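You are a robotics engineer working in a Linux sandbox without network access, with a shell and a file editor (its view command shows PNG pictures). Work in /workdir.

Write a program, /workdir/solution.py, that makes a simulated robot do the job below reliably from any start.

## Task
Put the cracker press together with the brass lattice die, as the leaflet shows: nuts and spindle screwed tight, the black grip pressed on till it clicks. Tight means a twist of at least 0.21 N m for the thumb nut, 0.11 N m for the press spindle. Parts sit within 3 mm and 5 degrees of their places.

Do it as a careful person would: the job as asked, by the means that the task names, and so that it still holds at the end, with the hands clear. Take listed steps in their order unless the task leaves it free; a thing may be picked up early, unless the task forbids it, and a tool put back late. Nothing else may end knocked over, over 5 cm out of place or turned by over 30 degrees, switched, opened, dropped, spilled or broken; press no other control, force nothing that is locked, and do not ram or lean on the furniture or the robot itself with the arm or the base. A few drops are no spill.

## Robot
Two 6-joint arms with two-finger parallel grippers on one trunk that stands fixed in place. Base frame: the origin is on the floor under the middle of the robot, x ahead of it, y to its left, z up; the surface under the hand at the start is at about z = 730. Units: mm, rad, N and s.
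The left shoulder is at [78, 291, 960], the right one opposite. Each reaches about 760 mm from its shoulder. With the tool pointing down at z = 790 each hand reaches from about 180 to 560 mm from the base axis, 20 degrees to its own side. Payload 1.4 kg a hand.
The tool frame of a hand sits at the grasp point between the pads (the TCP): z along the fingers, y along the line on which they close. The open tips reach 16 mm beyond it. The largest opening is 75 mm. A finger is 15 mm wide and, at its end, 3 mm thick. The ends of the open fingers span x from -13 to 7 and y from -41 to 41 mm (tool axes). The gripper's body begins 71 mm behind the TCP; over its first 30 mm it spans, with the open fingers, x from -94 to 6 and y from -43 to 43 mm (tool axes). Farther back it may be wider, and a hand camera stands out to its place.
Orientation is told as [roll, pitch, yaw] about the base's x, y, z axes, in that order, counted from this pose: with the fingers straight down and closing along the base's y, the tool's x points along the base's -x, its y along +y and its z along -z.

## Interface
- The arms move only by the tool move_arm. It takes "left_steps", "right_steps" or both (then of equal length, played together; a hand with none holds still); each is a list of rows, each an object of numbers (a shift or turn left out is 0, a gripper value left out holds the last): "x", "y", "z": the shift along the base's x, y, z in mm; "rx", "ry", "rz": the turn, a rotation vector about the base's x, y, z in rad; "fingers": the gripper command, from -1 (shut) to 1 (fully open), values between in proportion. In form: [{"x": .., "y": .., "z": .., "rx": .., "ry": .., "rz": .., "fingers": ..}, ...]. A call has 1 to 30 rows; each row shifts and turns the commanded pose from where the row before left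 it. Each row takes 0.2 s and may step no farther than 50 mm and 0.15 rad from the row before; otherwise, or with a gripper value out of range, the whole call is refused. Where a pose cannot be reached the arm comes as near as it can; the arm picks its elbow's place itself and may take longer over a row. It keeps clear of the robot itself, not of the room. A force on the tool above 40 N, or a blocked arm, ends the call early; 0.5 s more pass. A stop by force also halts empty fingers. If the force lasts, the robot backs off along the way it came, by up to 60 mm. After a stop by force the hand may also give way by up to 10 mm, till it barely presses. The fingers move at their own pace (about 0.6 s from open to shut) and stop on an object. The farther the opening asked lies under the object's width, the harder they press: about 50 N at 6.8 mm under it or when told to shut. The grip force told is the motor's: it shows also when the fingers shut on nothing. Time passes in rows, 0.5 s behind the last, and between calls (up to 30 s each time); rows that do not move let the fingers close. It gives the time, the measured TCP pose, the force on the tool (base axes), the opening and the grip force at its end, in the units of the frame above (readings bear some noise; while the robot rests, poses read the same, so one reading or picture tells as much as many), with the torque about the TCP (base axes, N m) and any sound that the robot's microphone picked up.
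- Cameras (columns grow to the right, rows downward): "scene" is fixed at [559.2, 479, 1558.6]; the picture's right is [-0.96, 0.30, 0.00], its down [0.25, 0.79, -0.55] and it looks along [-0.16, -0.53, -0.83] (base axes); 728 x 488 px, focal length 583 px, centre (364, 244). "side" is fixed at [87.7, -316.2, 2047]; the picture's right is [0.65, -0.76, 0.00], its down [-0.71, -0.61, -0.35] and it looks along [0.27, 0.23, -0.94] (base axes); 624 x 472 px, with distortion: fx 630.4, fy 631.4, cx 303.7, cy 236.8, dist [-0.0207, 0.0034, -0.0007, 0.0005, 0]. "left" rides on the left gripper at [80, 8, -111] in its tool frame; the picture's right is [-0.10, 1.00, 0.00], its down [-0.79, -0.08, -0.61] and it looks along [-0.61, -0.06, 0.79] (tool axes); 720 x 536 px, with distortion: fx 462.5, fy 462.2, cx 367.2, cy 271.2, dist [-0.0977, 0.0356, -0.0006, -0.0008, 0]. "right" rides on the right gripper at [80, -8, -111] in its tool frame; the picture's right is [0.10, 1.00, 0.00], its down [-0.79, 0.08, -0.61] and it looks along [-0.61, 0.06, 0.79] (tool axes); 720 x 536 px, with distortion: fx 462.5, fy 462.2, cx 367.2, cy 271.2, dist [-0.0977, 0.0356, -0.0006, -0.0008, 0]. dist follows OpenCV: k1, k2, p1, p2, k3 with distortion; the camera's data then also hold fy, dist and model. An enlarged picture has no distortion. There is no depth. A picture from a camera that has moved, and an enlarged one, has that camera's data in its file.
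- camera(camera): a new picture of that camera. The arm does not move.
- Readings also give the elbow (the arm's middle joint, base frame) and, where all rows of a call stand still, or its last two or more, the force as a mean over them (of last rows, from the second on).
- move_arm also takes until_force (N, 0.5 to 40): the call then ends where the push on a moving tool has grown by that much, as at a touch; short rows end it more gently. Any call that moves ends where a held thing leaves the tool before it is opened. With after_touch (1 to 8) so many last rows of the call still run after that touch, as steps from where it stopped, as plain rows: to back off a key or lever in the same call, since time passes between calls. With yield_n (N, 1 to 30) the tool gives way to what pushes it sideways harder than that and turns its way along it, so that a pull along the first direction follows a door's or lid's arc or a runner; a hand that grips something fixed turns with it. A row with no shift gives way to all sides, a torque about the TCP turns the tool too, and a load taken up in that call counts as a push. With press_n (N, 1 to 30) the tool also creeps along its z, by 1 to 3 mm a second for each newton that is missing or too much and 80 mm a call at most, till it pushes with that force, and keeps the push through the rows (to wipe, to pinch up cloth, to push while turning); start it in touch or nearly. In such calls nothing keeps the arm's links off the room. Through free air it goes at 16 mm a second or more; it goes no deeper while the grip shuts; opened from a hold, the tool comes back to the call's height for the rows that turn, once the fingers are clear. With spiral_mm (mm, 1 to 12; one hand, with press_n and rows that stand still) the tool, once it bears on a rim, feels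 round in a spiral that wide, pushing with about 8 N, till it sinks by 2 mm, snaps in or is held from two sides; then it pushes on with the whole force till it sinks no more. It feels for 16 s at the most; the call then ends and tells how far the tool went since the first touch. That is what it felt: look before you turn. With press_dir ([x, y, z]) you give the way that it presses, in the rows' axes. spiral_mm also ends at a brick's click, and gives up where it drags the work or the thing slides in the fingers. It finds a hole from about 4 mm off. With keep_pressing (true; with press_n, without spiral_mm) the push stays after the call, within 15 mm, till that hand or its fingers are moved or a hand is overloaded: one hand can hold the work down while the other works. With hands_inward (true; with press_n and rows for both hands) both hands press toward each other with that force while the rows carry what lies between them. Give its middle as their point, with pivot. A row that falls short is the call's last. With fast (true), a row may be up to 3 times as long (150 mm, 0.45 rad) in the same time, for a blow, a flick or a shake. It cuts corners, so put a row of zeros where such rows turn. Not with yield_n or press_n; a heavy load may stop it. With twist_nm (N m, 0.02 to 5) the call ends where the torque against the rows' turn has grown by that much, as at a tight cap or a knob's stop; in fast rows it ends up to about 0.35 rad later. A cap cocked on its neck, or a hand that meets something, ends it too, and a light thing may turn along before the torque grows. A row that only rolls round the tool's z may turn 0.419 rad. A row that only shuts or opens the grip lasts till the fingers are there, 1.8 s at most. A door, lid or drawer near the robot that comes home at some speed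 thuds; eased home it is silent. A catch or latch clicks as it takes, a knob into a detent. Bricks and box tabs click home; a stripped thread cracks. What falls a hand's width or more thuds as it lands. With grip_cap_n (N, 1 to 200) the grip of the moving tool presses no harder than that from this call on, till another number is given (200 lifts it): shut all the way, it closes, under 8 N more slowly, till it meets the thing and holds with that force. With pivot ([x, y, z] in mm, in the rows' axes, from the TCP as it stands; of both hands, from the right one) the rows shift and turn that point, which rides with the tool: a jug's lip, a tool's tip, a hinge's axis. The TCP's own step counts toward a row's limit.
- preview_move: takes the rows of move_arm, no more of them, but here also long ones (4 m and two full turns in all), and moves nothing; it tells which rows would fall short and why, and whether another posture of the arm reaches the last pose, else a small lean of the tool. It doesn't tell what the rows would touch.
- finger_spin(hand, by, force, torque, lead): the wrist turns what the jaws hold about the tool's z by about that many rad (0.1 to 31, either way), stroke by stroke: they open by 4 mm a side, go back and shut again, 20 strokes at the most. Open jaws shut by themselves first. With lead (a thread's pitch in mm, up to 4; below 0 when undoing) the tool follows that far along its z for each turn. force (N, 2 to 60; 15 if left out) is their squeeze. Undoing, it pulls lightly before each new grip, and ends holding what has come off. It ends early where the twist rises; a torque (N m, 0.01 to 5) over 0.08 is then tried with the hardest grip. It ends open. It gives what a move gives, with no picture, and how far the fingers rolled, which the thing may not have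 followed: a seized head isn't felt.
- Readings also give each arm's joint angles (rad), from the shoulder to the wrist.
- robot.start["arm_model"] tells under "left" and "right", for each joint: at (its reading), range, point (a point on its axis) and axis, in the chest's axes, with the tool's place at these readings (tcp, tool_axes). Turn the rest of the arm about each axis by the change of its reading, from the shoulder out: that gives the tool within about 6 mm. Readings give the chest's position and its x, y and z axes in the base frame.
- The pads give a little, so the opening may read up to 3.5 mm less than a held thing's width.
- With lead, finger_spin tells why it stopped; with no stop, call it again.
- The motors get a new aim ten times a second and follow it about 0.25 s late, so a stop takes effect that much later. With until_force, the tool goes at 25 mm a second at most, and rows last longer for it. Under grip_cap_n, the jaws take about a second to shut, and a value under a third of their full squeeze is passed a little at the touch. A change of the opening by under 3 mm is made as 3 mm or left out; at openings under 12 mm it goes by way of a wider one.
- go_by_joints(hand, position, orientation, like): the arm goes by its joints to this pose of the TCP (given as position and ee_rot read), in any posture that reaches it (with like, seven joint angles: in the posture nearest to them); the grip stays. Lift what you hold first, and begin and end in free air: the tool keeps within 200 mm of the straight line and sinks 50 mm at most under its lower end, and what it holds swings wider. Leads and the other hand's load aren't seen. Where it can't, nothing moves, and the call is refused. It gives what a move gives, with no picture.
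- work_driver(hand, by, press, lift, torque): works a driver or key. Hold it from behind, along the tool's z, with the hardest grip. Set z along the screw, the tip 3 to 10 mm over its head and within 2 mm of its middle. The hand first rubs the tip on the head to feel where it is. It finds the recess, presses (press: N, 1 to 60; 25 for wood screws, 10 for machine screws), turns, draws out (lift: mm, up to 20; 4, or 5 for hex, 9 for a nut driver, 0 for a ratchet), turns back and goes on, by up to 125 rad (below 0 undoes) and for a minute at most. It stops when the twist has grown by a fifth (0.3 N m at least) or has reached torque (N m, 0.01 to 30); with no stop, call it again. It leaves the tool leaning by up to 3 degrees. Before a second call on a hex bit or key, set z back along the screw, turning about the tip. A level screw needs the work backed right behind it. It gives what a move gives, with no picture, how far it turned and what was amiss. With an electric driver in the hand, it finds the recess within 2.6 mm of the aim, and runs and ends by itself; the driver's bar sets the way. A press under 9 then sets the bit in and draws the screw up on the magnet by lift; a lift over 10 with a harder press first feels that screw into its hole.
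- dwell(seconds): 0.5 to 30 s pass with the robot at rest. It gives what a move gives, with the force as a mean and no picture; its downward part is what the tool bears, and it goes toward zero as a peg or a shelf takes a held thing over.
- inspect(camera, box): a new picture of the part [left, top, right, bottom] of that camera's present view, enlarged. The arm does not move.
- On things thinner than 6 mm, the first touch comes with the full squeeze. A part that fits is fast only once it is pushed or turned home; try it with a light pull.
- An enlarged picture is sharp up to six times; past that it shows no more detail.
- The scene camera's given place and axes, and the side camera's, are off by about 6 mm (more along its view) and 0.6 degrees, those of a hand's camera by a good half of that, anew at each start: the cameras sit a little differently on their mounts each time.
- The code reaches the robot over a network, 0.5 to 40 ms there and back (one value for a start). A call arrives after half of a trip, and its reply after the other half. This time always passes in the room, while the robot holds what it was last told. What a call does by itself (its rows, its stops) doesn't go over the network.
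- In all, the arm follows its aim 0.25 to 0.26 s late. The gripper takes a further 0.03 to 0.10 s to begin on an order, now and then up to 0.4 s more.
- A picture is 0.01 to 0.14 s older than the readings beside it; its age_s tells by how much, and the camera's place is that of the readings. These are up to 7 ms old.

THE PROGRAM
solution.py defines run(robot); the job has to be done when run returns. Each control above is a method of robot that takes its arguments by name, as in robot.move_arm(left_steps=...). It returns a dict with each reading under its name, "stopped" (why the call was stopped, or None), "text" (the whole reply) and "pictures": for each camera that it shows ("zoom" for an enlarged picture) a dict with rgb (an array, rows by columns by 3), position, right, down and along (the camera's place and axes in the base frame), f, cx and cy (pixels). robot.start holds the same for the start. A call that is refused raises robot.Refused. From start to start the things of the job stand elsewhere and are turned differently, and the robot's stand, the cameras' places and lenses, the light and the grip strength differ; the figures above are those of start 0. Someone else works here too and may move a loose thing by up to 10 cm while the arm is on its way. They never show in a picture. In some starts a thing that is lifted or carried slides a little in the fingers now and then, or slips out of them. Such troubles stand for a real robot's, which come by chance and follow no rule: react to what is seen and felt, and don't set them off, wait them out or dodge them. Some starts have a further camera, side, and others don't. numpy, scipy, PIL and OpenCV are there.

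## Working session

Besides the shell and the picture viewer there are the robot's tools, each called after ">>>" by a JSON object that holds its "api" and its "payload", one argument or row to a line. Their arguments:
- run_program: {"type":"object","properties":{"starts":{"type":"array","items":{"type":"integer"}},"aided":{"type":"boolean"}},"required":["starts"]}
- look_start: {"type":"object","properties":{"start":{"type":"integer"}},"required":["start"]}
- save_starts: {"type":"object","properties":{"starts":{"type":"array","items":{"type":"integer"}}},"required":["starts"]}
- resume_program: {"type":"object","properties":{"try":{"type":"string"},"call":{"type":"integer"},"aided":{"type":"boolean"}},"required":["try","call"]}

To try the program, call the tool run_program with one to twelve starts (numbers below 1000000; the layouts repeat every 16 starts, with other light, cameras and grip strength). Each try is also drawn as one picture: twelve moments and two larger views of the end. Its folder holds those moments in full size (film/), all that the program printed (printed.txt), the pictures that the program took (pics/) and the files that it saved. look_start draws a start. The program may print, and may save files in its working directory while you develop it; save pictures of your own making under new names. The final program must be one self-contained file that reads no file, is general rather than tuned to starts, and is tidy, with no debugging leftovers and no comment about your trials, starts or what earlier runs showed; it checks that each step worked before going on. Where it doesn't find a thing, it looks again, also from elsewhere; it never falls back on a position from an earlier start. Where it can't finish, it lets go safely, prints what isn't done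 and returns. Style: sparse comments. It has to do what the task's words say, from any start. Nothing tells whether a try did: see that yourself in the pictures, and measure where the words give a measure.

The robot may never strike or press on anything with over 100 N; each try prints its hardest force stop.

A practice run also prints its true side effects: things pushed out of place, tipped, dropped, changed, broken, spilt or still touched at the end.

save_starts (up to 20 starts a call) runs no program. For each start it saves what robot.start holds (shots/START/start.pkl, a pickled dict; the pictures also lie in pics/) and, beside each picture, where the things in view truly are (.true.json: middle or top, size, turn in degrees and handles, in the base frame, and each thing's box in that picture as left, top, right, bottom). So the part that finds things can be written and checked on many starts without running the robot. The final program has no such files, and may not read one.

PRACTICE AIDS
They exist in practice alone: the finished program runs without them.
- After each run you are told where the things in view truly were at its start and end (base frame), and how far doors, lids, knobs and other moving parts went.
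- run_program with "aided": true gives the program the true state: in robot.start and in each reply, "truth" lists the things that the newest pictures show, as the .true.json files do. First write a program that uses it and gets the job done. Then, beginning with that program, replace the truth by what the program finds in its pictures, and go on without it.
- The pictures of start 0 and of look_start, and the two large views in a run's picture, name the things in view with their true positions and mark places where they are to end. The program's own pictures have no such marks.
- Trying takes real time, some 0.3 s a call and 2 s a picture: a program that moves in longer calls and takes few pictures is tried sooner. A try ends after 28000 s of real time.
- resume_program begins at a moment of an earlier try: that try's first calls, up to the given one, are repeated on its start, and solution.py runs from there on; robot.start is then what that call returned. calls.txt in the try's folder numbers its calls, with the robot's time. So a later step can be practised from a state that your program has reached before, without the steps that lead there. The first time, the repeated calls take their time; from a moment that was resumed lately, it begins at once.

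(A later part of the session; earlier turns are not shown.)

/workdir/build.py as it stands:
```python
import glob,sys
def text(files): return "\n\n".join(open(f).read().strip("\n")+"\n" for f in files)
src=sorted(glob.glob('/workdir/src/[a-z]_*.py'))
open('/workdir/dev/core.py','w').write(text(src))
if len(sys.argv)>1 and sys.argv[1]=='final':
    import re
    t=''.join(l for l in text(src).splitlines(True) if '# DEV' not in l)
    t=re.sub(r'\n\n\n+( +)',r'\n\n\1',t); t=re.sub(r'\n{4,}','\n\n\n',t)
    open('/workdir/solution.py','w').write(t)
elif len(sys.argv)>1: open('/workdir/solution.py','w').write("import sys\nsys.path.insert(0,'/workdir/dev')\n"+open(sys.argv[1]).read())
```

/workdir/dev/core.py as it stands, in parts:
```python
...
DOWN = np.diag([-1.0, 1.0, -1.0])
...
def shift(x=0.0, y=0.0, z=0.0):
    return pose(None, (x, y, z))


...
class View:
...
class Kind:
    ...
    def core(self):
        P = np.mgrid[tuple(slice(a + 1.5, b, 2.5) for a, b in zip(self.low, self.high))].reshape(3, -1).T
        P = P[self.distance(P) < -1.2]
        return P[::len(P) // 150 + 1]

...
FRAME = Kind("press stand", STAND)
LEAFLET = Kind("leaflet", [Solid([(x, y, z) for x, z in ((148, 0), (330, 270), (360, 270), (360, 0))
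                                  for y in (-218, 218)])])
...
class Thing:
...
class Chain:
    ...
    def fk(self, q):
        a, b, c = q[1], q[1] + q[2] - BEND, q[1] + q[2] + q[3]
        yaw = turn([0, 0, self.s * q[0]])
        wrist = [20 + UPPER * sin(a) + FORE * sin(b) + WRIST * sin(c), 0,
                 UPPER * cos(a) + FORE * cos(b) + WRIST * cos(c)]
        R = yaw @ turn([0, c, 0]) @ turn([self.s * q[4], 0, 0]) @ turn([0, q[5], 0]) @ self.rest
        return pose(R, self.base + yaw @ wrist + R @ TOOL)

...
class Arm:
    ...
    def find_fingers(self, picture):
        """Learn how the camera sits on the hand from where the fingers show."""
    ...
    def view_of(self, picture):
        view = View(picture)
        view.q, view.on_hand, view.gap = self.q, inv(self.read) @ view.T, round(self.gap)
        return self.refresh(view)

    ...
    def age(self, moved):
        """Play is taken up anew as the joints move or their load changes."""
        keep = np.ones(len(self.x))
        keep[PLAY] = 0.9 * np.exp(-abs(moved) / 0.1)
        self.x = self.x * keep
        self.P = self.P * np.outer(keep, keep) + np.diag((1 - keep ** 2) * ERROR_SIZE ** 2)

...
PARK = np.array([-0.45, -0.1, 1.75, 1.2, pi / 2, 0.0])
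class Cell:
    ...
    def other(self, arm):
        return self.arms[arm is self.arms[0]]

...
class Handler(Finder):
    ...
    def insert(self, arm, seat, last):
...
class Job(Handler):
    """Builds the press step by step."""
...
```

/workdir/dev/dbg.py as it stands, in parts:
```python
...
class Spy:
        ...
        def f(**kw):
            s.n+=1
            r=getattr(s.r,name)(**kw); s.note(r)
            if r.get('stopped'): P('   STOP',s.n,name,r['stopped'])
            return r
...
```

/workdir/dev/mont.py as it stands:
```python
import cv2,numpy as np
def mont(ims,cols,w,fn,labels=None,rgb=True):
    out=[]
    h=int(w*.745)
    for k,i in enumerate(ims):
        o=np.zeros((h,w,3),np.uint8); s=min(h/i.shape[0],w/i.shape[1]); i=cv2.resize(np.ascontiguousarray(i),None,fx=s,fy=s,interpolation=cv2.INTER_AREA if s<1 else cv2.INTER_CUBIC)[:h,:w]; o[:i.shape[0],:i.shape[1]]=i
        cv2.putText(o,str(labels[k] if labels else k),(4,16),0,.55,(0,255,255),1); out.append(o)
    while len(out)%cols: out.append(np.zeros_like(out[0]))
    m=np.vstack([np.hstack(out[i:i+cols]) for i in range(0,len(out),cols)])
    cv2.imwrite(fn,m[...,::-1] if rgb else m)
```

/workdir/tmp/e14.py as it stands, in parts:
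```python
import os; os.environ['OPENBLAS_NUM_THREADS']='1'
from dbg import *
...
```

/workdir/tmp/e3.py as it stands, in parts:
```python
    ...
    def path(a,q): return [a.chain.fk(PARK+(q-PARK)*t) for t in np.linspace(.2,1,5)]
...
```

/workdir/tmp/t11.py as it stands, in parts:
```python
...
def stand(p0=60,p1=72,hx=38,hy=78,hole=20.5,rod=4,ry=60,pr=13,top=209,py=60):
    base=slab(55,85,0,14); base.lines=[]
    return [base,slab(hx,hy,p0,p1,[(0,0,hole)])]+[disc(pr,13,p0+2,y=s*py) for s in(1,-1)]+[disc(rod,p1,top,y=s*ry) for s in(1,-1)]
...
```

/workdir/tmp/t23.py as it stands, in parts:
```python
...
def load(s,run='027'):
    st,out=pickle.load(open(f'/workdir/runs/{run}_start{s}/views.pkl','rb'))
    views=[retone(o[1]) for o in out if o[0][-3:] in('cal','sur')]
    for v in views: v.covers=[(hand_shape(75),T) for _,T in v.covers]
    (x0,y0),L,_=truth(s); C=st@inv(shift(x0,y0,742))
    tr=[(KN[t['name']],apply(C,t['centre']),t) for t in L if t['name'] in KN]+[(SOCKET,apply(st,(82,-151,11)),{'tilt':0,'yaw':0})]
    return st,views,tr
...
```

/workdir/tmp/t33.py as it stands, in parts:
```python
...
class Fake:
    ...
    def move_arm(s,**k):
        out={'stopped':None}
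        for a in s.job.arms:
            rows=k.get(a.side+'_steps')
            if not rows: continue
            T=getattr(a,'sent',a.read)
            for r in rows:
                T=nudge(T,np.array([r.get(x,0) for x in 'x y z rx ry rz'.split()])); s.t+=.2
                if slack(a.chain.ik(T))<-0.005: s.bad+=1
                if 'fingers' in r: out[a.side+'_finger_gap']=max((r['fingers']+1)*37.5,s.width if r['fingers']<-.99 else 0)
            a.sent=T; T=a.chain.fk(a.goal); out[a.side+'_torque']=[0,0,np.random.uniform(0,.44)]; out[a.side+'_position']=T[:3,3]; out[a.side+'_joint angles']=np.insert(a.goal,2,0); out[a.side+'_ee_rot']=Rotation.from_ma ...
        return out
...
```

>>> {"api": "run_program", "payload": {
  "starts": [129,130,131,132,134,135,136,137,139,140,142,144]
}}

```text
start 129: the program ran to its end; ended at 2725 s after 1496 calls; force stops 0; side effects: none; picture: runs/059_start129/film.png
truly, at the start (base frame, mm): lattice die middle [441.0, 287.0, 759.0], turned -16.0 degrees; sealing ring middle [312.0, 172.0, 746.0], turned -26.0 degrees; press barrel middle [565.0, 175.0, 782.0], turned -90.0 degrees; piston middle [465.0, 175.0, 767.0], turned -90.0 degrees; barrel collar middle [585.0, 260.0, 749.0], turned -157.0 degrees; press yoke middle [368.0, 43.0, 748.0], turned 82.0 degrees; thumb nut middle [336.0, -88.0, 749.0], turned -148.0 degrees; thumb nut middle [325.0, -292.0, 740.0], turned 25.0 degrees; press spindle middle [404.0, -225.0, 756.0], turned 158.0 degrees; hand grip middle [523.0, -277.0, 757.0], turned 40.0 degrees; star die middle [350.0, 265.0, 759.0], turned -90.0 degrees; press stand middle [485.0, 25.0, 847.0], turned -90.0 degrees; plywood work board middle [570.0, 25.0, 747.0], turned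 -90.0 degrees
truly, at the end (base frame, mm): lattice die middle [485.0, 25.0, 823.0], turned -16.0 degrees; sealing ring middle [485.0, 25.0, 826.0], turned -4.0 degrees; press barrel middle [484.0, 25.0, 870.0], turned -135.0 degrees; piston middle [484.0, 24.0, 865.0], turned -103.0 degrees; barrel collar middle [485.0, 25.0, 911.0], turned 162.0 degrees; press yoke middle [486.0, 24.0, 925.0], turned 90.0 degrees; thumb nut middle [485.0, 85.0, 938.0], turned 55.0 degrees; thumb nut middle [485.0, -35.0, 937.0], turned -17.0 degrees; press spindle middle [619.0, -56.0, 756.0], turned 14.0 degrees; hand grip middle [523.0, -277.0, 757.0], turned 40.0 degrees; star die middle [350.0, 265.0, 759.0], turned -90.0 degrees; orange t-shirt middle [560.0, -428.0, 752.0], its own corners (two of the hem, then the upper outer ends) [[583.0, -479.0, 733.0], [554.0, -424.0, 732.0], [622.0, -396.0, 731.0], [445.0, -472.0, 731.0]], the middle of its top edge [525.0, -383.0, 732.0], 22% lying open; folded teal t-shirt middle [443.0, -727.0, 761.0], turned -89.0 degrees
The thumb nut is tight at 0.37 N m.
The thumb nut is tight at 0.38 N m.
Setback: the spindle is not where it was.
Setback: stopped in row 18 (right hand): the held thing left the tool; the commanded pose is now the measured one.
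Setback: the spindle is nowhere to be seen.
Setback: the spindle is nowhere to be seen.
Setback: the spindle is nowhere to be seen.
Setback: the spindle is nowhere to be seen.
Setback: the spindle is nowhere to be seen.
Setback: the spindle is nowhere to be seen.
Stopped, as the spindle is nowhere to be seen. Not done: start the spindle; screw the spindle tight; put the grip on; press the grip home

start 130: the program ran to its end; ended at 2276 s after 1331 calls; force stops 0; side effects: none; picture: runs/059_start130/film.png
truly, at the start (base frame, mm): lattice die middle [465.0, 222.0, 759.0], turned 168.0 degrees; sealing ring middle [384.0, 89.0, 746.0], turned 100.0 degrees; press barrel middle [579.0, 178.0, 782.0], turned 55.0 degrees; piston middle [485.0, 111.0, 767.0], turned -19.0 degrees; barrel collar middle [582.0, 267.0, 749.0], turned 6.0 degrees; press yoke middle [355.0, -35.0, 748.0], turned -90.0 degrees; thumb nut middle [367.0, -286.0, 749.0], turned 60.0 degrees; thumb nut middle [605.0, -114.0, 749.0], turned -8.0 degrees; press spindle middle [540.0, -278.0, 756.0], turned -15.0 degrees; hand grip middle [441.0, -156.0, 757.0], turned -12.0 degrees; star die middle [350.0, 215.0, 759.0], turned -90.0 degrees; orange t-shirt middle [560.0, -478.0, 752.0], its own corners (two of the hem, then the upper outer ends) [[583.0, -529.0, 733.0], [554.0, -474.0, 732.0], [622.0, -446.0, 731.0], [445.0, -522.0, 731.0]], the middle of its top edge [525.0, -433.0, 732.0], 22% lying open; folded teal t-shirt middle [443.0, -777.0, 761.0], turned -89.0 degrees; folded teal t-shirt middle [454.0, -784.0, 740.0], turned -91.0 degrees
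truly, at the end (base frame, mm): lattice die middle [485.0, -24.0, 823.0], turned 169.0 degrees; sealing ring middle [485.0, -25.0, 826.0], turned 44.0 degrees; press barrel middle [486.0, -24.0, 870.0], turned -1.0 degrees; piston middle [486.0, -25.0, 865.0], turned 0.0 degrees; barrel collar middle [484.0, -23.0, 911.0], turned -4.0 degrees; press yoke middle [485.0, -25.0, 925.0], turned -91.0 degrees; thumb nut middle [485.0, -85.0, 938.0], turned -54.0 degrees; thumb nut middle [486.0, 35.0, 938.0], turned 58.0 degrees; press spindle middle [485.0, -25.0, 938.0], turned 161.0 degrees; hand grip middle [485.0, -25.0, 968.0], turned -15.0 degrees; star die middle [350.0, 215.0, 759.0], turned -90.0 degrees; orange t-shirt middle [560.0, -478.0, 752.0], its own corners (two of the hem, then the upper outer ends) [[583.0, -529.0, 733.0], [554.0, -474.0, 732.0], [622.0, -446.0, 731.0], [445.0, -522.0, 731.0]], the middle of its top edge [525.0, -433.0, 732.0], 22% lying open
Setback: stopped in row 1 (left hand): the held thing left the tool; the commanded pose is now the measured one.
Setback: stopped in row 5 (right hand): the held thing left the tool; the commanded pose is now the measured one.
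Setback: stopped in row 5 (right hand): the held thing left the tool; the commanded pose is now the measured one.
The thumb nut is tight at 0.42 N m.
The thumb nut is tight at 0.36 N m.
The spindle is tight at 0.20 N m.

start 131: the program ran to its end; ended at 1911 s after 1126 calls; force stops 0; side effects: none; picture: runs/059_start131/film.png
truly, at the start (base frame, mm): lattice die middle [474.0, 311.0, 759.0], turned -90.0 degrees; sealing ring middle [311.0, 147.0, 746.0], turned -28.0 degrees; press barrel middle [590.0, 93.0, 782.0], turned 94.0 degrees; piston middle [390.0, 150.0, 767.0], turned 84.0 degrees; barrel collar middle [540.0, 174.0, 749.0], turned 2.0 degrees; press yoke middle [330.0, 8.0, 748.0], turned 80.0 degrees; thumb nut middle [335.0, -163.0, 749.0], turned -136.0 degrees; thumb nut middle [598.0, -14.0, 749.0], turned -80.0 degrees; press spindle middle [410.0, -134.0, 756.0], turned -112.0 degrees; hand grip middle [526.0, -136.0, 757.0], turned 102.0 degrees; press stand middle [485.0, 25.0, 847.0], turned -90.0 degrees; star die middle [350.0, 265.0, 759.0], turned -90.0 degrees; plywood work board middle [570.0, 25.0, 747.0], turned -90.0 degrees
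truly, at the end (base frame, mm): lattice die middle [484.0, 26.0, 823.0], turned -98.0 degrees; sealing ring middle [484.0, 26.0, 826.0], turned 1.0 degrees; press barrel middle [484.0, 26.0, 870.0], turned 124.0 degrees; piston middle [484.0, 25.0, 865.0], turned 71.0 degrees; barrel collar middle [484.0, 28.0, 911.0], turned -18.0 degrees; press yoke middle [485.0, 25.0, 925.0], turned 89.0 degrees; thumb nut middle [485.0, 85.0, 938.0], turned -66.0 degrees; thumb nut middle [484.0, -35.0, 938.0], turned 173.0 degrees; press spindle middle [485.0, 25.0, 938.0], turned 177.0 degrees; hand grip middle [485.0, 25.0, 968.0], turned 122.0 degrees; star die middle [350.0, 265.0, 759.0], turned -90.0 degrees; orange t-shirt middle [560.0, -428.0, 752.0], its own corners (two of the hem, then the upper outer ends) [[583.0, -479.0, 733.0], [554.0, -424.0, 732.0], [622.0, -396.0, 731.0], [445.0, -472.0, 731.0]], the middle of its top edge [525.0, -383.0, 732.0], 22% lying open; folded teal t-shirt middle [443.0, -727.0, 761.0], turned -89.0 degrees; folded teal t-shirt middle [454.0, -734.0, 740.0], turned -91.0 degrees
The thumb nut is tight at 0.32 N m.
The thumb nut is tight at 0.35 N m.
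The spindle is tight at 0.29 N m.

start 132: the program ran to its end; ended at 1999 s after 1184 calls; force stops 0; side effects: none; picture: runs/059_start132/film.png
truly, at the start (base frame, mm): lattice die middle [593.0, -35.0, 759.0], turned -179.0 degrees; sealing ring middle [343.0, 81.0, 746.0], turned -170.0 degrees; press barrel middle [546.0, 54.0, 782.0], turned 1.0 degrees; piston middle [458.0, 210.0, 767.0], turned 120.0 degrees; barrel collar middle [552.0, 215.0, 749.0], turned 25.0 degrees; press yoke middle [339.0, -38.0, 748.0], turned 55.0 degrees; thumb nut middle [411.0, -264.0, 749.0], turned -77.0 degrees; thumb nut middle [422.0, -212.0, 749.0], turned -90.0 degrees; press spindle middle [571.0, -148.0, 756.0], turned -118.0 degrees; hand grip middle [541.0, -340.0, 757.0], turned 97.0 degrees; star die middle [350.0, 165.0, 759.0], turned -90.0 degrees; press stand middle [485.0, -75.0, 847.0], turned -90.0 degrees; plywood work board middle [570.0, -75.0, 747.0], turned -90.0 degrees
truly, at the end (base frame, mm): lattice die middle [484.0, -75.0, 823.0], turned 113.0 degrees; sealing ring middle [484.0, -75.0, 826.0], turned 130.0 degrees; press barrel middle [485.0, -75.0, 870.0], turned 25.0 degrees; barrel collar middle [486.0, -75.0, 911.0], turned 1.0 degrees; press yoke middle [485.0, -76.0, 925.0], turned 90.0 degrees; thumb nut middle [485.0, -15.0, 938.0], turned 32.0 degrees; thumb nut middle [484.0, -135.0, 938.0], turned 158.0 degrees; press spindle middle [485.0, -76.0, 938.0], turned -169.0 degrees; hand grip middle [485.0, -76.0, 968.0], turned 128.0 degrees; star die middle [350.0, 165.0, 759.0], turned -90.0 degrees; orange t-shirt middle [560.0, -528.0, 752.0], its own corners (two of the hem, then the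 upper outer ends) [[583.0, -579.0, 733.0], [554.0, -524.0, 732.0], [622.0, -496.0, 731.0], [445.0, -572.0, 731.0]], the middle of its top edge [525.0, -483.0, 732.0], 22% lying open
Setback: the collar is not where it was.
The thumb nut is tight at 0.36 N m.
The thumb nut is tight at 0.39 N m.
The spindle is tight at 0.38 N m.

start 134: the program ran to its end; ended at 2047 s after 1227 calls; force stops 0; side effects: none; picture: runs/059_start134/film.png
truly, at the start (base frame, mm): lattice die middle [479.0, 271.0, 759.0], turned 84.0 degrees; sealing ring middle [351.0, -10.0, 746.0], turned 19.0 degrees; press barrel middle [503.0, 168.0, 782.0], turned 125.0 degrees; piston middle [371.0, 166.0, 767.0], turned -35.0 degrees; barrel collar middle [616.0, 321.0, 749.0], turned -112.0 degrees; press yoke middle [517.0, -210.0, 748.0], turned -8.0 degrees; thumb nut middle [507.0, -275.0, 749.0], turned 103.0 degrees; thumb nut middle [297.0, -225.0, 749.0], turned -103.0 degrees; press spindle middle [409.0, -213.0, 756.0], turned -171.0 degrees; hand grip middle [589.0, -37.0, 757.0], turned -88.0 degrees; star die middle [350.0, 265.0, 759.0], turned -90.0 degrees; press stand middle [485.0, 25.0, 847.0], turned -90.0 degrees; plywood work board middle [570.0, 25.0, 747.0], turned -90.0 degrees
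truly, at the end (base frame, mm): lattice die middle [484.0, 25.0, 823.0], turned 84.0 degrees; sealing ring middle [484.0, 26.0, 826.0], turned 74.0 degrees; press barrel middle [484.0, 25.0, 870.0], turned 88.0 degrees; piston middle [484.0, 24.0, 865.0], turned -48.0 degrees; barrel collar middle [485.0, 24.0, 911.0], turned -148.0 degrees; press yoke middle [485.0, 25.0, 925.0], turned 90.0 degrees; thumb nut middle [485.0, 85.0, 938.0], turned 170.0 degrees; thumb nut middle [484.0, -35.0, 938.0], turned -151.0 degrees; press spindle middle [485.0, 25.0, 938.0], turned -161.0 degrees; hand grip middle [485.0, 25.0, 968.0], turned -128.0 degrees; star die middle [350.0, 265.0, 759.0], turned -90.0 degrees; orange t-shirt middle [560.0, -428.0, 752.0], its own corners (two of the hem, then the upper outer ends) [[583.0, -479.0, 733.0], [554.0, -424.0, 732.0], [622.0, -396.0, 731.0], [445.0, -472.0, 731.0]], the middle of its top edge [525.0, -383.0, 732.0], 22% lying open; folded teal t-shirt middle [443.0, -727.0, 761.0], turned -89.0 degrees; folded teal t-shirt middle [454.0, -734.0, 740.0], turned -91.0 degrees
Setback: the thumb nut is not where it was.
The thumb nut is tight at 0.28 N m.
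The thumb nut is tight at 0.31 N m.
The spindle is tight at 0.28 N m.

start 135: the program ran to its end; ended at 1902 s after 1123 calls; force stops 0; side effects: none; picture: runs/059_start135/film.png
truly, at the start (base frame, mm): lattice die middle [495.0, 165.0, 759.0], turned -90.0 degrees; sealing ring middle [366.0, -212.0, 746.0], turned -155.0 degrees; press barrel middle [615.0, 75.0, 782.0], turned -90.0 degrees; piston middle [515.0, 75.0, 767.0], turned -90.0 degrees; barrel collar middle [601.0, 200.0, 749.0], turned 28.0 degrees; press yoke middle [362.0, -68.0, 748.0], turned 79.0 degrees; thumb nut middle [451.0, -342.0, 749.0], turned -108.0 degrees; thumb nut middle [383.0, -390.0, 743.0], turned -172.0 degrees; press spindle middle [523.0, -264.0, 756.0], turned -131.0 degrees; hand grip middle [519.0, -342.0, 757.0], turned -63.0 degrees; star die middle [400.0, 165.0, 759.0], turned -90.0 degrees; press stand middle [535.0, -75.0, 847.0], turned -90.0 degrees; plywood work board middle [620.0, -75.0, 747.0], turned -90.0 degrees
truly, at the end (base frame, mm): lattice die middle [534.0, -75.0, 823.0], turned -136.0 degrees; sealing ring middle [533.0, -75.0, 826.0], turned -178.0 degrees; press barrel middle [534.0, -75.0, 870.0], turned -75.0 degrees; piston middle [534.0, -76.0, 865.0], turned -106.0 degrees; barrel collar middle [533.0, -74.0, 911.0], turned 21.0 degrees; press yoke middle [534.0, -75.0, 925.0], turned 90.0 degrees; thumb nut middle [535.0, -15.0, 938.0], turned -27.0 degrees; thumb nut middle [534.0, -135.0, 938.0], turned 175.0 degrees; press spindle middle [534.0, -75.0, 938.0], turned -169.0 degrees; hand grip middle [534.0, -76.0, 968.0], turned -30.0 degrees; star die middle [400.0, 165.0, 759.0], turned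 -90.0 degrees; orange t-shirt middle [610.0, -528.0, 752.0], its own corners (two of the hem, then the upper outer ends) [[633.0, -579.0, 733.0], [604.0, -524.0, 732.0], [672.0, -496.0, 731.0], [495.0, -572.0, 731.0]], the middle of its top edge [575.0, -483.0, 732.0], 22% lying open
The thumb nut is tight at 0.38 N m.
The thumb nut is tight at 0.27 N m.
The spindle is tight at 0.35 N m.

start 136: the program ran to its end; ended at 2080 s after 1173 calls; force stops 0; side effects: none; picture: runs/059_start136/film.png
truly, at the start (base frame, mm): lattice die middle [355.0, -20.0, 759.0], turned -107.0 degrees; sealing ring middle [338.0, 108.0, 746.0], turned 75.0 degrees; press barrel middle [463.0, 265.0, 782.0], turned -131.0 degrees; piston middle [469.0, 150.0, 767.0], turned -180.0 degrees; barrel collar middle [587.0, 231.0, 749.0], turned -160.0 degrees; press yoke middle [573.0, -28.0, 748.0], turned 87.0 degrees; thumb nut middle [531.0, -158.0, 749.0], turned -38.0 degrees; thumb nut middle [579.0, -208.0, 749.0], turned -176.0 degrees; press spindle middle [537.0, -262.0, 756.0], turned -59.0 degrees; hand grip middle [464.0, -290.0, 757.0], turned -45.0 degrees; star die middle [350.0, 215.0, 759.0], turned -90.0 degrees; press stand middle [485.0, -25.0, 847.0], turned -90.0 degrees; orange t-shirt middle [560.0, -478.0, 752.0], its own corners (two of the hem, then the upper outer ends) [[583.0, -529.0, 733.0], [554.0, -474.0, 732.0], [622.0, -446.0, 731.0], [445.0, -522.0, 731.0]], the middle of its top edge [525.0, -433.0, 732.0], 22% lying open; plywood work board middle [570.0, -25.0, 747.0], turned -90.0 degrees; folded teal t-shirt middle [443.0, -777.0, 761.0], turned -89.0 degrees; folded teal t-shirt middle [454.0, -784.0, 740.0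], turned -91.0 degrees
truly, at the end (base frame, mm): lattice die middle [484.0, -25.0, 823.0], turned -144.0 degrees; sealing ring middle [484.0, -24.0, 826.0], turned 16.0 degrees; press barrel middle [484.0, -24.0, 870.0], turned 177.0 degrees; piston middle [484.0, -25.0, 865.0], turned 165.0 degrees; barrel collar middle [485.0, -25.0, 911.0], turned 174.0 degrees; press yoke middle [484.0, -26.0, 925.0], turned 90.0 degrees; thumb nut middle [485.0, 35.0, 938.0], turned 28.0 degrees; thumb nut middle [484.0, -85.0, 938.0], turned 55.0 degrees; press spindle middle [484.0, -26.0, 938.0], turned -153.0 degrees; hand grip middle [484.0, -26.0, 968.0], turned -7.0 degrees; star die middle [350.0, 215.0, 759.0], turned -90.0 degrees; orange t-shirt middle [560.0, -478.0, 752.0], its own corners (two of the hem, then the upper outer ends) [[583.0, -529.0, 733.0], [554.0, -474.0, 732.0], [622.0, -446.0, 731.0], [445.0, -522.0, 731.0]], the middle of its top edge [525.0, -433.0, 732.0], 22% lying open
Setback: the collar is not where it was.
Setback: the spindle is not where it was.
The thumb nut is tight at 0.32 N m.
The thumb nut is tight at 0.27 N m.
The spindle is tight at 0.43 N m.

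start 137: the program ran to its end; ended at 2022 s after 1150 calls; force stops 0; side effects: none; picture: runs/059_start137/film.png
truly, at the start (base frame, mm): lattice die middle [490.0, 169.0, 759.0], turned 95.0 degrees; sealing ring middle [332.0, 45.0, 746.0], turned 114.0 degrees; press barrel middle [589.0, 72.0, 782.0], turned -10.0 degrees; piston middle [464.0, 97.0, 767.0], turned 162.0 degrees; barrel collar middle [587.0, 193.0, 749.0], turned 123.0 degrees; press yoke middle [349.0, -100.0, 748.0], turned -40.0 degrees; thumb nut middle [605.0, -298.0, 749.0], turned -90.0 degrees; thumb nut middle [339.0, -349.0, 749.0], turned -10.0 degrees; press spindle middle [478.0, -361.0, 756.0], turned 171.0 degrees; hand grip middle [440.0, -297.0, 757.0], turned 29.0 degrees; press stand middle [485.0, -75.0, 847.0], turned -90.0 degrees; plywood work board middle [570.0, -75.0, 747.0], turned -90.0 degrees; star die middle [350.0, 165.0, 759.0], turned -90.0 degrees; leaflet middle [734.0, -75.0, 875.0], turned -90.0 degrees
truly, at the end (base frame, mm): lattice die middle [484.0, -76.0, 823.0], turned 49.0 degrees; sealing ring middle [484.0, -76.0, 826.0], turned 62.0 degrees; press barrel middle [483.0, -76.0, 870.0], turned 5.0 degrees; piston middle [483.0, -75.0, 865.0], turned 147.0 degrees; barrel collar middle [483.0, -75.0, 911.0], turned 77.0 degrees; press yoke middle [485.0, -76.0, 925.0], turned 89.0 degrees; thumb nut middle [485.0, -15.0, 938.0], turned -67.0 degrees; thumb nut middle [484.0, -135.0, 938.0], turned -74.0 degrees; press spindle middle [485.0, -76.0, 938.0], turned -169.0 degrees; hand grip middle [485.0, -76.0, 968.0], turned 53.0 degrees; star die middle [350.0, 165.0, 759.0], turned -90.0 degrees; orange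 t-shirt middle [560.0, -528.0, 752.0], its own corners (two of the hem, then the upper outer ends) [[583.0, -579.0, 733.0], [554.0, -524.0, 732.0], [622.0, -496.0, 731.0], [445.0, -572.0, 731.0]], the middle of its top edge [525.0, -483.0, 732.0], 22% lying open
The thumb nut is tight at 0.35 N m.
The thumb nut is tight at 0.33 N m.
The spindle is tight at 0.35 N m.

start 139: the program ran to its end; ended at 1916 s after 1150 calls; force stops 0; side effects: none; picture: runs/059_start139/film.png
truly, at the start (base frame, mm): lattice die middle [445.0, 265.0, 759.0], turned -90.0 degrees; sealing ring middle [365.0, 170.0, 746.0], turned -90.0 degrees; press barrel middle [565.0, 175.0, 782.0], turned -90.0 degrees; piston middle [473.0, 162.0, 767.0], turned 115.0 degrees; barrel collar middle [587.0, 65.0, 749.0], turned 77.0 degrees; press yoke middle [319.0, 48.0, 748.0], turned 71.0 degrees; thumb nut middle [352.0, -63.0, 749.0], turned 33.0 degrees; thumb nut middle [503.0, -210.0, 749.0], turned -11.0 degrees; press spindle middle [506.0, -278.0, 756.0], turned -145.0 degrees; hand grip middle [421.0, -104.0, 757.0], turned 86.0 degrees; star die middle [350.0, 265.0, 759.0], turned -90.0 degrees; press stand middle [485.0, 25.0, 847.0], turned -90.0 degrees; orange t-shirt middle [560.0, -428.0, 752.0], its own corners (two of the hem, then the upper outer ends) [[583.0, -479.0, 733.0], [554.0, -424.0, 732.0], [622.0, -396.0, 731.0], [445.0, -472.0, 731.0]], the middle of its top edge [525.0, -383.0, 732.0], 22% lying open; plywood work board middle [570.0, 25.0, 747.0], turned -90.0 degrees; folded teal t-shirt middle [443.0, -727.0, 761.0], turned -89.0 degrees; folded teal t-shirt middle [454.0, -734.0, 740.0], turned -91.0 degrees
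truly, at the end (base frame, mm): lattice die middle [484.0, 25.0, 823.0], turned -90.0 degrees; sealing ring middle [484.0, 26.0, 826.0], turned -75.0 degrees; press barrel middle [485.0, 26.0, 870.0], turned -135.0 degrees; piston middle [485.0, 25.0, 865.0], turned 113.0 degrees; barrel collar middle [485.0, 24.0, 911.0], turned 76.0 degrees; press yoke middle [485.0, 24.0, 925.0], turned 89.0 degrees; thumb nut middle [485.0, 85.0, 938.0], turned 100.0 degrees; thumb nut middle [484.0, -35.0, 938.0], turned -85.0 degrees; press spindle middle [485.0, 24.0, 938.0], turned -153.0 degrees; hand grip middle [485.0, 24.0, 968.0], turned 99.0 degrees; star die middle [350.0, 265.0, 759.0], turned -90.0 degrees; orange t-shirt middle [560.0, -428.0, 752.0], its own corners (two of the hem, then the upper outer ends) [[583.0, -479.0, 733.0], [554.0, -424.0, 732.0], [622.0, -396.0, 731.0], [445.0, -472.0, 731.0]], the middle of its top edge [525.0, -383.0, 732.0], 22% lying open; folded teal t-shirt middle [443.0, -727.0, 761.0], turned -89.0 degrees; folded teal t-shirt middle [454.0, -734.0, 740.0], turned -91.0 degrees
The thumb nut is tight at 0.44 N m.
The thumb nut is tight at 0.32 N m.
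The spindle is tight at 0.43 N m.

start 140: the program ran to its end; ended at 1917 s after 1079 calls; force stops 0; side effects: none; picture: runs/059_start140/film.png
truly, at the start (base frame, mm): lattice die middle [522.0, 152.0, 759.0], turned 136.0 degrees; sealing ring middle [382.0, 36.0, 746.0], turned 99.0 degrees; press barrel middle [501.0, 45.0, 782.0], turned 106.0 degrees; piston middle [641.0, -156.0, 767.0], turned 103.0 degrees; barrel collar middle [659.0, 163.0, 749.0], turned -146.0 degrees; press yoke middle [405.0, -135.0, 748.0], turned -90.0 degrees; thumb nut middle [367.0, -403.0, 749.0], turned 101.0 degrees; thumb nut middle [525.0, -446.0, 737.0], turned -176.0 degrees; press spindle middle [385.0, -258.0, 756.0], turned 82.0 degrees; hand grip middle [524.0, -264.0, 757.0], turned 119.0 degrees; press stand middle [535.0, -125.0, 847.0], turned -90.0 degrees; star die middle [400.0, 115.0, 759.0], turned -90.0 degrees; plywood work board middle [620.0, -125.0, 747.0], turned -90.0 degrees
truly, at the end (base frame, mm): lattice die middle [534.0, -126.0, 823.0], turned 144.0 degrees; sealing ring middle [534.0, -126.0, 826.0], turned 54.0 degrees; press barrel middle [534.0, -125.0, 870.0], turned 68.0 degrees; piston middle [535.0, -125.0, 865.0], turned 85.0 degrees; barrel collar middle [535.0, -125.0, 911.0], turned -153.0 degrees; press yoke middle [535.0, -125.0, 925.0], turned 90.0 degrees; thumb nut middle [534.0, -65.0, 938.0], turned 172.0 degrees; thumb nut middle [534.0, -185.0, 938.0], turned -153.0 degrees; press spindle middle [535.0, -125.0, 938.0], turned -147.0 degrees; hand grip middle [535.0, -125.0, 968.0], turned 132.0 degrees; star die middle [400.0, 115.0, 759.0], turned -90.0 degrees; orange t-shirt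 middle [610.0, -578.0, 752.0], its own corners (two of the hem, then the upper outer ends) [[633.0, -629.0, 733.0], [604.0, -574.0, 732.0], [672.0, -546.0, 731.0], [495.0, -622.0, 731.0]], the middle of its top edge [575.0, -533.0, 732.0], 22% lying open; press stand middle [534.0, -125.0, 847.0], turned -90.0 degrees
Setback: the lattice die is not where it was.
The thumb nut is tight at 0.33 N m.
The thumb nut is tight at 0.37 N m.
The spindle is tight at 0.33 N m.

start 142: the program ran to its end; ended at 2005 s after 1137 calls; force stops 0; side effects: none; picture: runs/059_start142/film.png
truly, at the start (base frame, mm): lattice die middle [439.0, 222.0, 759.0], turned -124.0 degrees; sealing ring middle [359.0, 57.0, 746.0], turned -16.0 degrees; press barrel middle [539.0, 142.0, 782.0], turned 180.0 degrees; piston middle [465.0, 125.0, 767.0], turned -90.0 degrees; barrel collar middle [549.0, 258.0, 749.0], turned 175.0 degrees; press yoke middle [314.0, -73.0, 748.0], turned -77.0 degrees; thumb nut middle [392.0, -346.0, 744.0], turned 173.0 degrees; thumb nut middle [385.0, -112.0, 749.0], turned -17.0 degrees; press spindle middle [552.0, -323.0, 756.0], turned -51.0 degrees; hand grip middle [503.0, -243.0, 757.0], turned 3.0 degrees; press stand middle [485.0, -25.0, 847.0], turned -90.0 degrees; star die middle [350.0, 215.0, 759.0], turned -90.0 degrees; plywood work board middle [570.0, -25.0, 747.0], turned -90.0 degrees
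truly, at the end (base frame, mm): lattice die middle [485.0, -25.0, 823.0], turned -123.0 degrees; sealing ring middle [485.0, -25.0, 826.0], turned -71.0 degrees; press barrel middle [485.0, -25.0, 870.0], turned 134.0 degrees; piston middle [484.0, -26.0, 865.0], turned -109.0 degrees; barrel collar middle [485.0, -26.0, 911.0], turned 145.0 degrees; press yoke middle [485.0, -25.0, 925.0], turned -90.0 degrees; thumb nut middle [484.0, -85.0, 938.0], turned -156.0 degrees; thumb nut middle [485.0, 35.0, 938.0], turned 62.0 degrees; press spindle middle [485.0, -25.0, 938.0], turned 173.0 degrees; hand grip middle [485.0, -25.0, 968.0], turned 29.0 degrees; star die middle [350.0, 215.0, 759.0], turned -90.0 degrees; orange t-shirt middle [560.0, -478.0, 752.0], its own corners (two of the hem, then the upper outer ends) [[583.0, -529.0, 733.0], [554.0, -474.0, 732.0], [622.0, -446.0, 731.0], [445.0, -522.0, 731.0]], the middle of its top edge [525.0, -433.0, 732.0], 22% lying open
The thumb nut is tight at 0.25 N m.
The thumb nut is tight at 0.31 N m.
The spindle is tight at 0.35 N m.

start 144: the program ran to its end; ended at 3255 s after 1941 calls; force stops 0; side effects: none; picture: runs/059_start144/film.png
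truly, at the start (base frame, mm): lattice die middle [470.0, 151.0, 759.0], turned -80.0 degrees; sealing ring middle [377.0, 47.0, 746.0], turned -108.0 degrees; press barrel middle [562.0, 120.0, 782.0], turned 165.0 degrees; piston middle [482.0, 56.0, 767.0], turned -55.0 degrees; barrel collar middle [560.0, 209.0, 749.0], turned 80.0 degrees; press yoke middle [355.0, -85.0, 748.0], turned -90.0 degrees; thumb nut middle [582.0, -108.0, 749.0], turned 52.0 degrees; thumb nut middle [326.0, -324.0, 749.0], turned 76.0 degrees; press spindle middle [598.0, -206.0, 756.0], turned -47.0 degrees; hand grip middle [404.0, -342.0, 757.0], turned -16.0 degrees; star die middle [350.0, 165.0, 759.0], turned -90.0 degrees; press stand middle [485.0, -75.0, 847.0], turned -90.0 degrees; plywood work board middle [570.0, -75.0, 747.0], turned -90.0 degrees
truly, at the end (base frame, mm): lattice die middle [484.0, -75.0, 823.0], turned -117.0 degrees; sealing ring middle [484.0, -76.0, 826.0], turned -162.0 degrees; press barrel middle [484.0, -75.0, 870.0], turned 135.0 degrees; piston middle [485.0, -75.0, 865.0], turned -65.0 degrees; barrel collar middle [482.0, -75.0, 911.0], turned 57.0 degrees; press yoke middle [485.0, -75.0, 925.0], turned -90.0 degrees; thumb nut middle [484.0, -135.0, 938.0], turned -21.0 degrees; thumb nut middle [485.0, -15.0, 938.0], turned 133.0 degrees; press spindle middle [485.0, -75.0, 938.0], turned -27.0 degrees; hand grip middle [485.0, -75.0, 968.0], turned 23.0 degrees; star die middle [350.0, 165.0, 759.0], turned -90.0 degrees; orange t-shirt middle [560.0, -528.0, 752.0], its own corners (two of the hem, then the upper outer ends) [[583.0, -579.0, 733.0], [554.0, -524.0, 732.0], [622.0, -496.0, 731.0], [445.0, -572.0, 731.0]],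 the middle of its top edge [525.0, -483.0, 732.0], 22% lying open
Setback: stopped in row 7 (right hand): the held thing left the tool; the commanded pose is now the measured one.
Setback: the spindle is nowhere to be seen.
Setback: the spindle is nowhere to be seen.
Setback: the spindle is nowhere to be seen.
Setback: the spindle is nowhere to be seen.
Setback: the spindle is nowhere to be seen.
Setback: the spindle is nowhere to be seen.
The thumb nut is tight at 0.31 N m.
The thumb nut is tight at 0.38 N m.
Setback: stopped in row 6 (right hand): the held thing left the tool; the commanded pose is now the measured one.
The spindle is tight at 0.29 N m.
```

```bash
cd /workdir; ls runs/059_start129 runs/059_start129/film; ls runs/059_start129/pics | wc -l; ls runs/059_start129/pics | tail -4; cat runs/059_start129/pics/$(ls runs/059_start129/pics | grep json | tail -1); grep -n -i "left the tool" runs/059_start{129,144}/calls.txt | cut -c1-200; sed -n 1,3p runs/059_start129/calls.txt | cut -c1-300; cat dev/tl.py
```

```text
runs/059_start129:
calls.txt
film
film.png
pics
printed.txt
solution.py

runs/059_start129/film:
00_0s.png
01_51s.png
02_118s.png
03_258s.png
04_403s.png
05_629s.png
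06_866s.png
07_1067s.png
08_1318s.png
09_1806s.png
10_2223s.png
11_2725s.png
892
996_right.json
996_right.png
998_right.json
998_right.png
{"position": [265.2, -430.6, 1026.8], "right": [-0.5871, 0.8076, -0.056], "down": [0.5371, 0.4404, 0.7195], "along": [0.6057, 0.3923, -0.6922], "f": 462.5, "cx": 367.2, "cy": 271.2, "fy": 462.2, "dist": [-0.0977, 0.0356, -0.0006, -0.0008, 0], "model": "radial", "age_s": 0.036}1 3.8 s move_arm
2 6.1 s move_arm
3 6.1 s camera
from core import *
from mont import mont
import pickle,glob,os,time
np.set_printoptions(precision=2,suppress=True,linewidth=170)
exec(open('/workdir/dev/tools.py').read().split("linewidth=170)")[1].replace("edge_jacobian(v,X,u,nrm","edge_jacobian(v,X,nrm"))
def dd(A,B):
    d=diff(A,B); return np.r_[d[:3],np.degrees(d[3:])]
def lastrun(): return sorted(glob.glob('/workdir/runs/*'))[-1]
```

View /workdir/runs/059_start129/film.png

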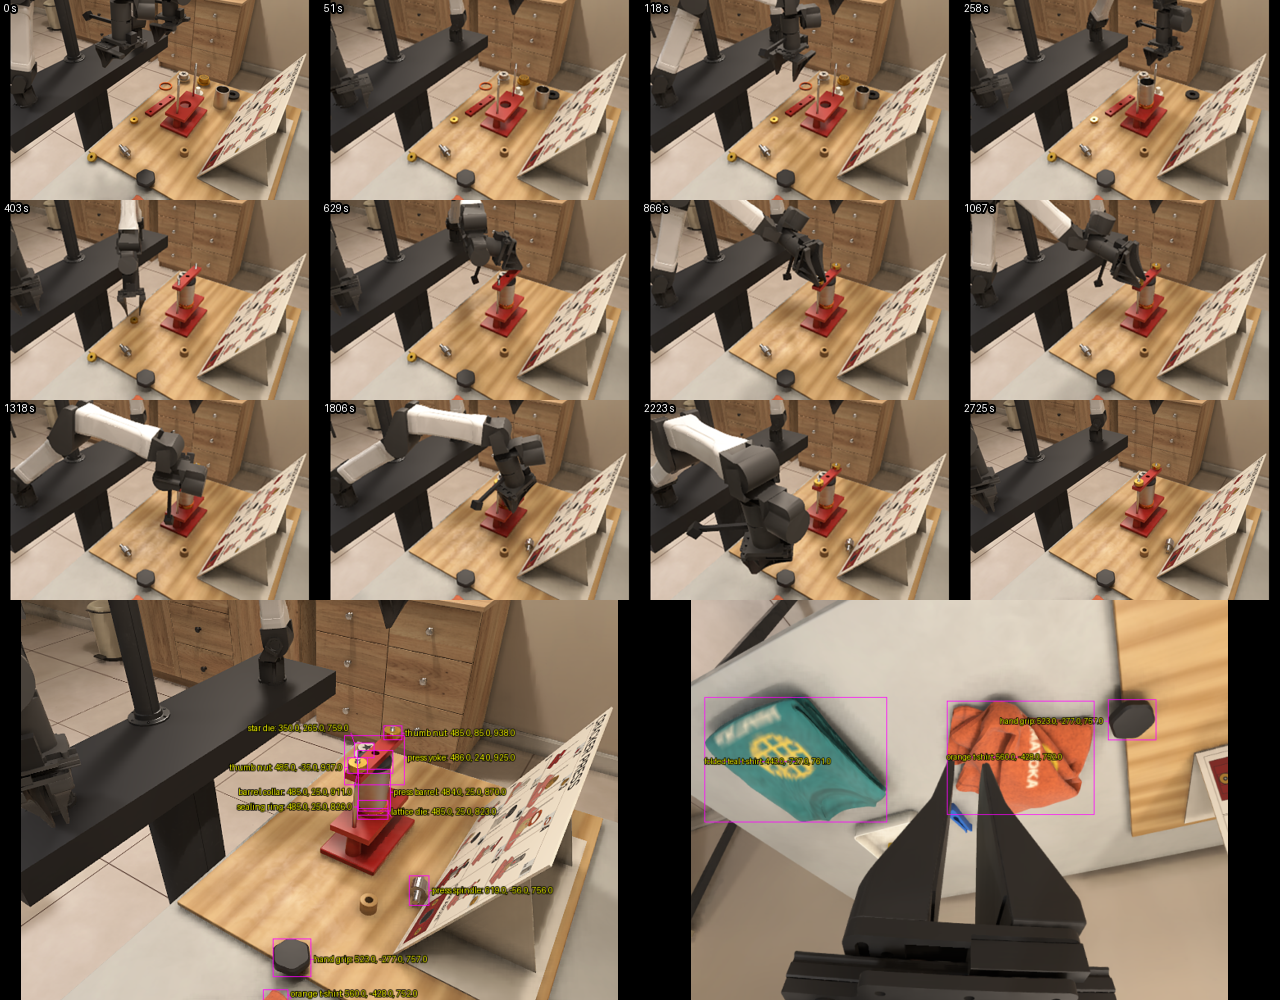

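>>> {"api": "save_starts", "payload": {
  "starts": [129,130,131,144]
}}

```text
shots/129: start.pkl, pics/000_scene.true.json, pics/000_right.true.json, pics/000_left.true.json, pics/000_side.true.json
shots/130: start.pkl, pics/000_scene.true.json, pics/000_right.true.json, pics/000_left.true.json, pics/000_side.true.json
shots/131: start.pkl, pics/000_scene.true.json, pics/000_right.true.json, pics/000_left.true.json, pics/000_side.true.json
shots/144: start.pkl, pics/000_scene.true.json, pics/000_right.true.json, pics/000_left.true.json, pics/000_side.true.json
```

```bash
cd /workdir; python3 build.py; cat > tmp/rp.py <<'E'
import os; os.environ['OPENBLAS_NUM_THREADS']='1'
import sys; sys.path.insert(0,'/workdir/dev')
from dbg import *
import json
cv2.setNumThreads(1); core.P=lambda *a:0
class Fake:
    def __init__(s,start): s.start=start
def replay(run,n,centre):
    start=pickle.load(open(f'/workdir/shots/{n}/start.pkl','rb')); job=Job(Fake(start))
    job.stand=shift(*centre,742); job.centre=job.stand[:3,3].copy(); job.fixed=[Thing(FRAME,job.stand),Thing(LEAFLET,job.stand)]
    on={}
    for a in job.arms: a.find_fingers(start['pictures'][a.side]); on[a.side]=inv(a.read)@View(start['pictures'][a.side]).T
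    d=f'/workdir/runs/{run}_start{n}/pics/'
    calls={int(l.split()[0]):l.split() for l in open(d+'../calls.txt')}
    pics=sorted((int(os.path.basename(f).split('_')[0]),f) for f in glob.glob(d+'*_left.json')+glob.glob(d+'*_right.json'))
    def view(f,gap=60):
        p=json.load(open(f)); p['rgb']=cv2.imread(f[:-4]+'png')[...,::-1].copy(); a=job.arms['right' in f]; q=a.q
        T=View(p).T@inv(on[a.side]); job.now[a.side+'_position']=T[:3,3]; job.now[a.side+'_ee_rot']=Rotation.from_matrix(T[:3,:3]@DOWN.T).as_euler('xyz'); job.now[a.side+'_finger_gap']=gap
        o=job.other(a); To=o.chain.fk(PARK); job.now[o.side+'_position']=To[:3,3]; job.now[o.side+'_ee_rot']=Rotation.from_matrix(To[:3,:3]@DOWN.T).as_euler('xyz')
        a.age(abs(a.q-q)+.1); return a,a.view_of(p)
    return job,pics,view,calls
E
cd tmp; python3 - <<'E'
from rp import *
d='/workdir/runs/059_start131/'
L=[l.split() for l in open(d+'calls.txt')]; print(len(L),sum(l[-1]=='camera' for l in L)); print([l[0] for l in L if l[-1]=='camera'][:12])
print(sorted(os.listdir(d+'pics'),key=lambda s:int(s.split('_')[0]))[:30:2], sorted(os.listdir(d+'pics'),key=lambda s:int(s.split('_')[0]))[-2:])
E
```

```text
1126 168
['3', '5', '7', '9', '11', '14', '16', '18', '20', '22', '25', '27']
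['000_scene.png', '000_left.png', '000_right.png', '000_right.json', '004_left.json', '006_left.json', '009_left.json', '011_left.png', '013_left.json', '017_right.json', '020_right.json', '022_right.png', '025_right.json', '027_right.json', '031_left.json'] ['1179_left.png', '1179_left.json']
```

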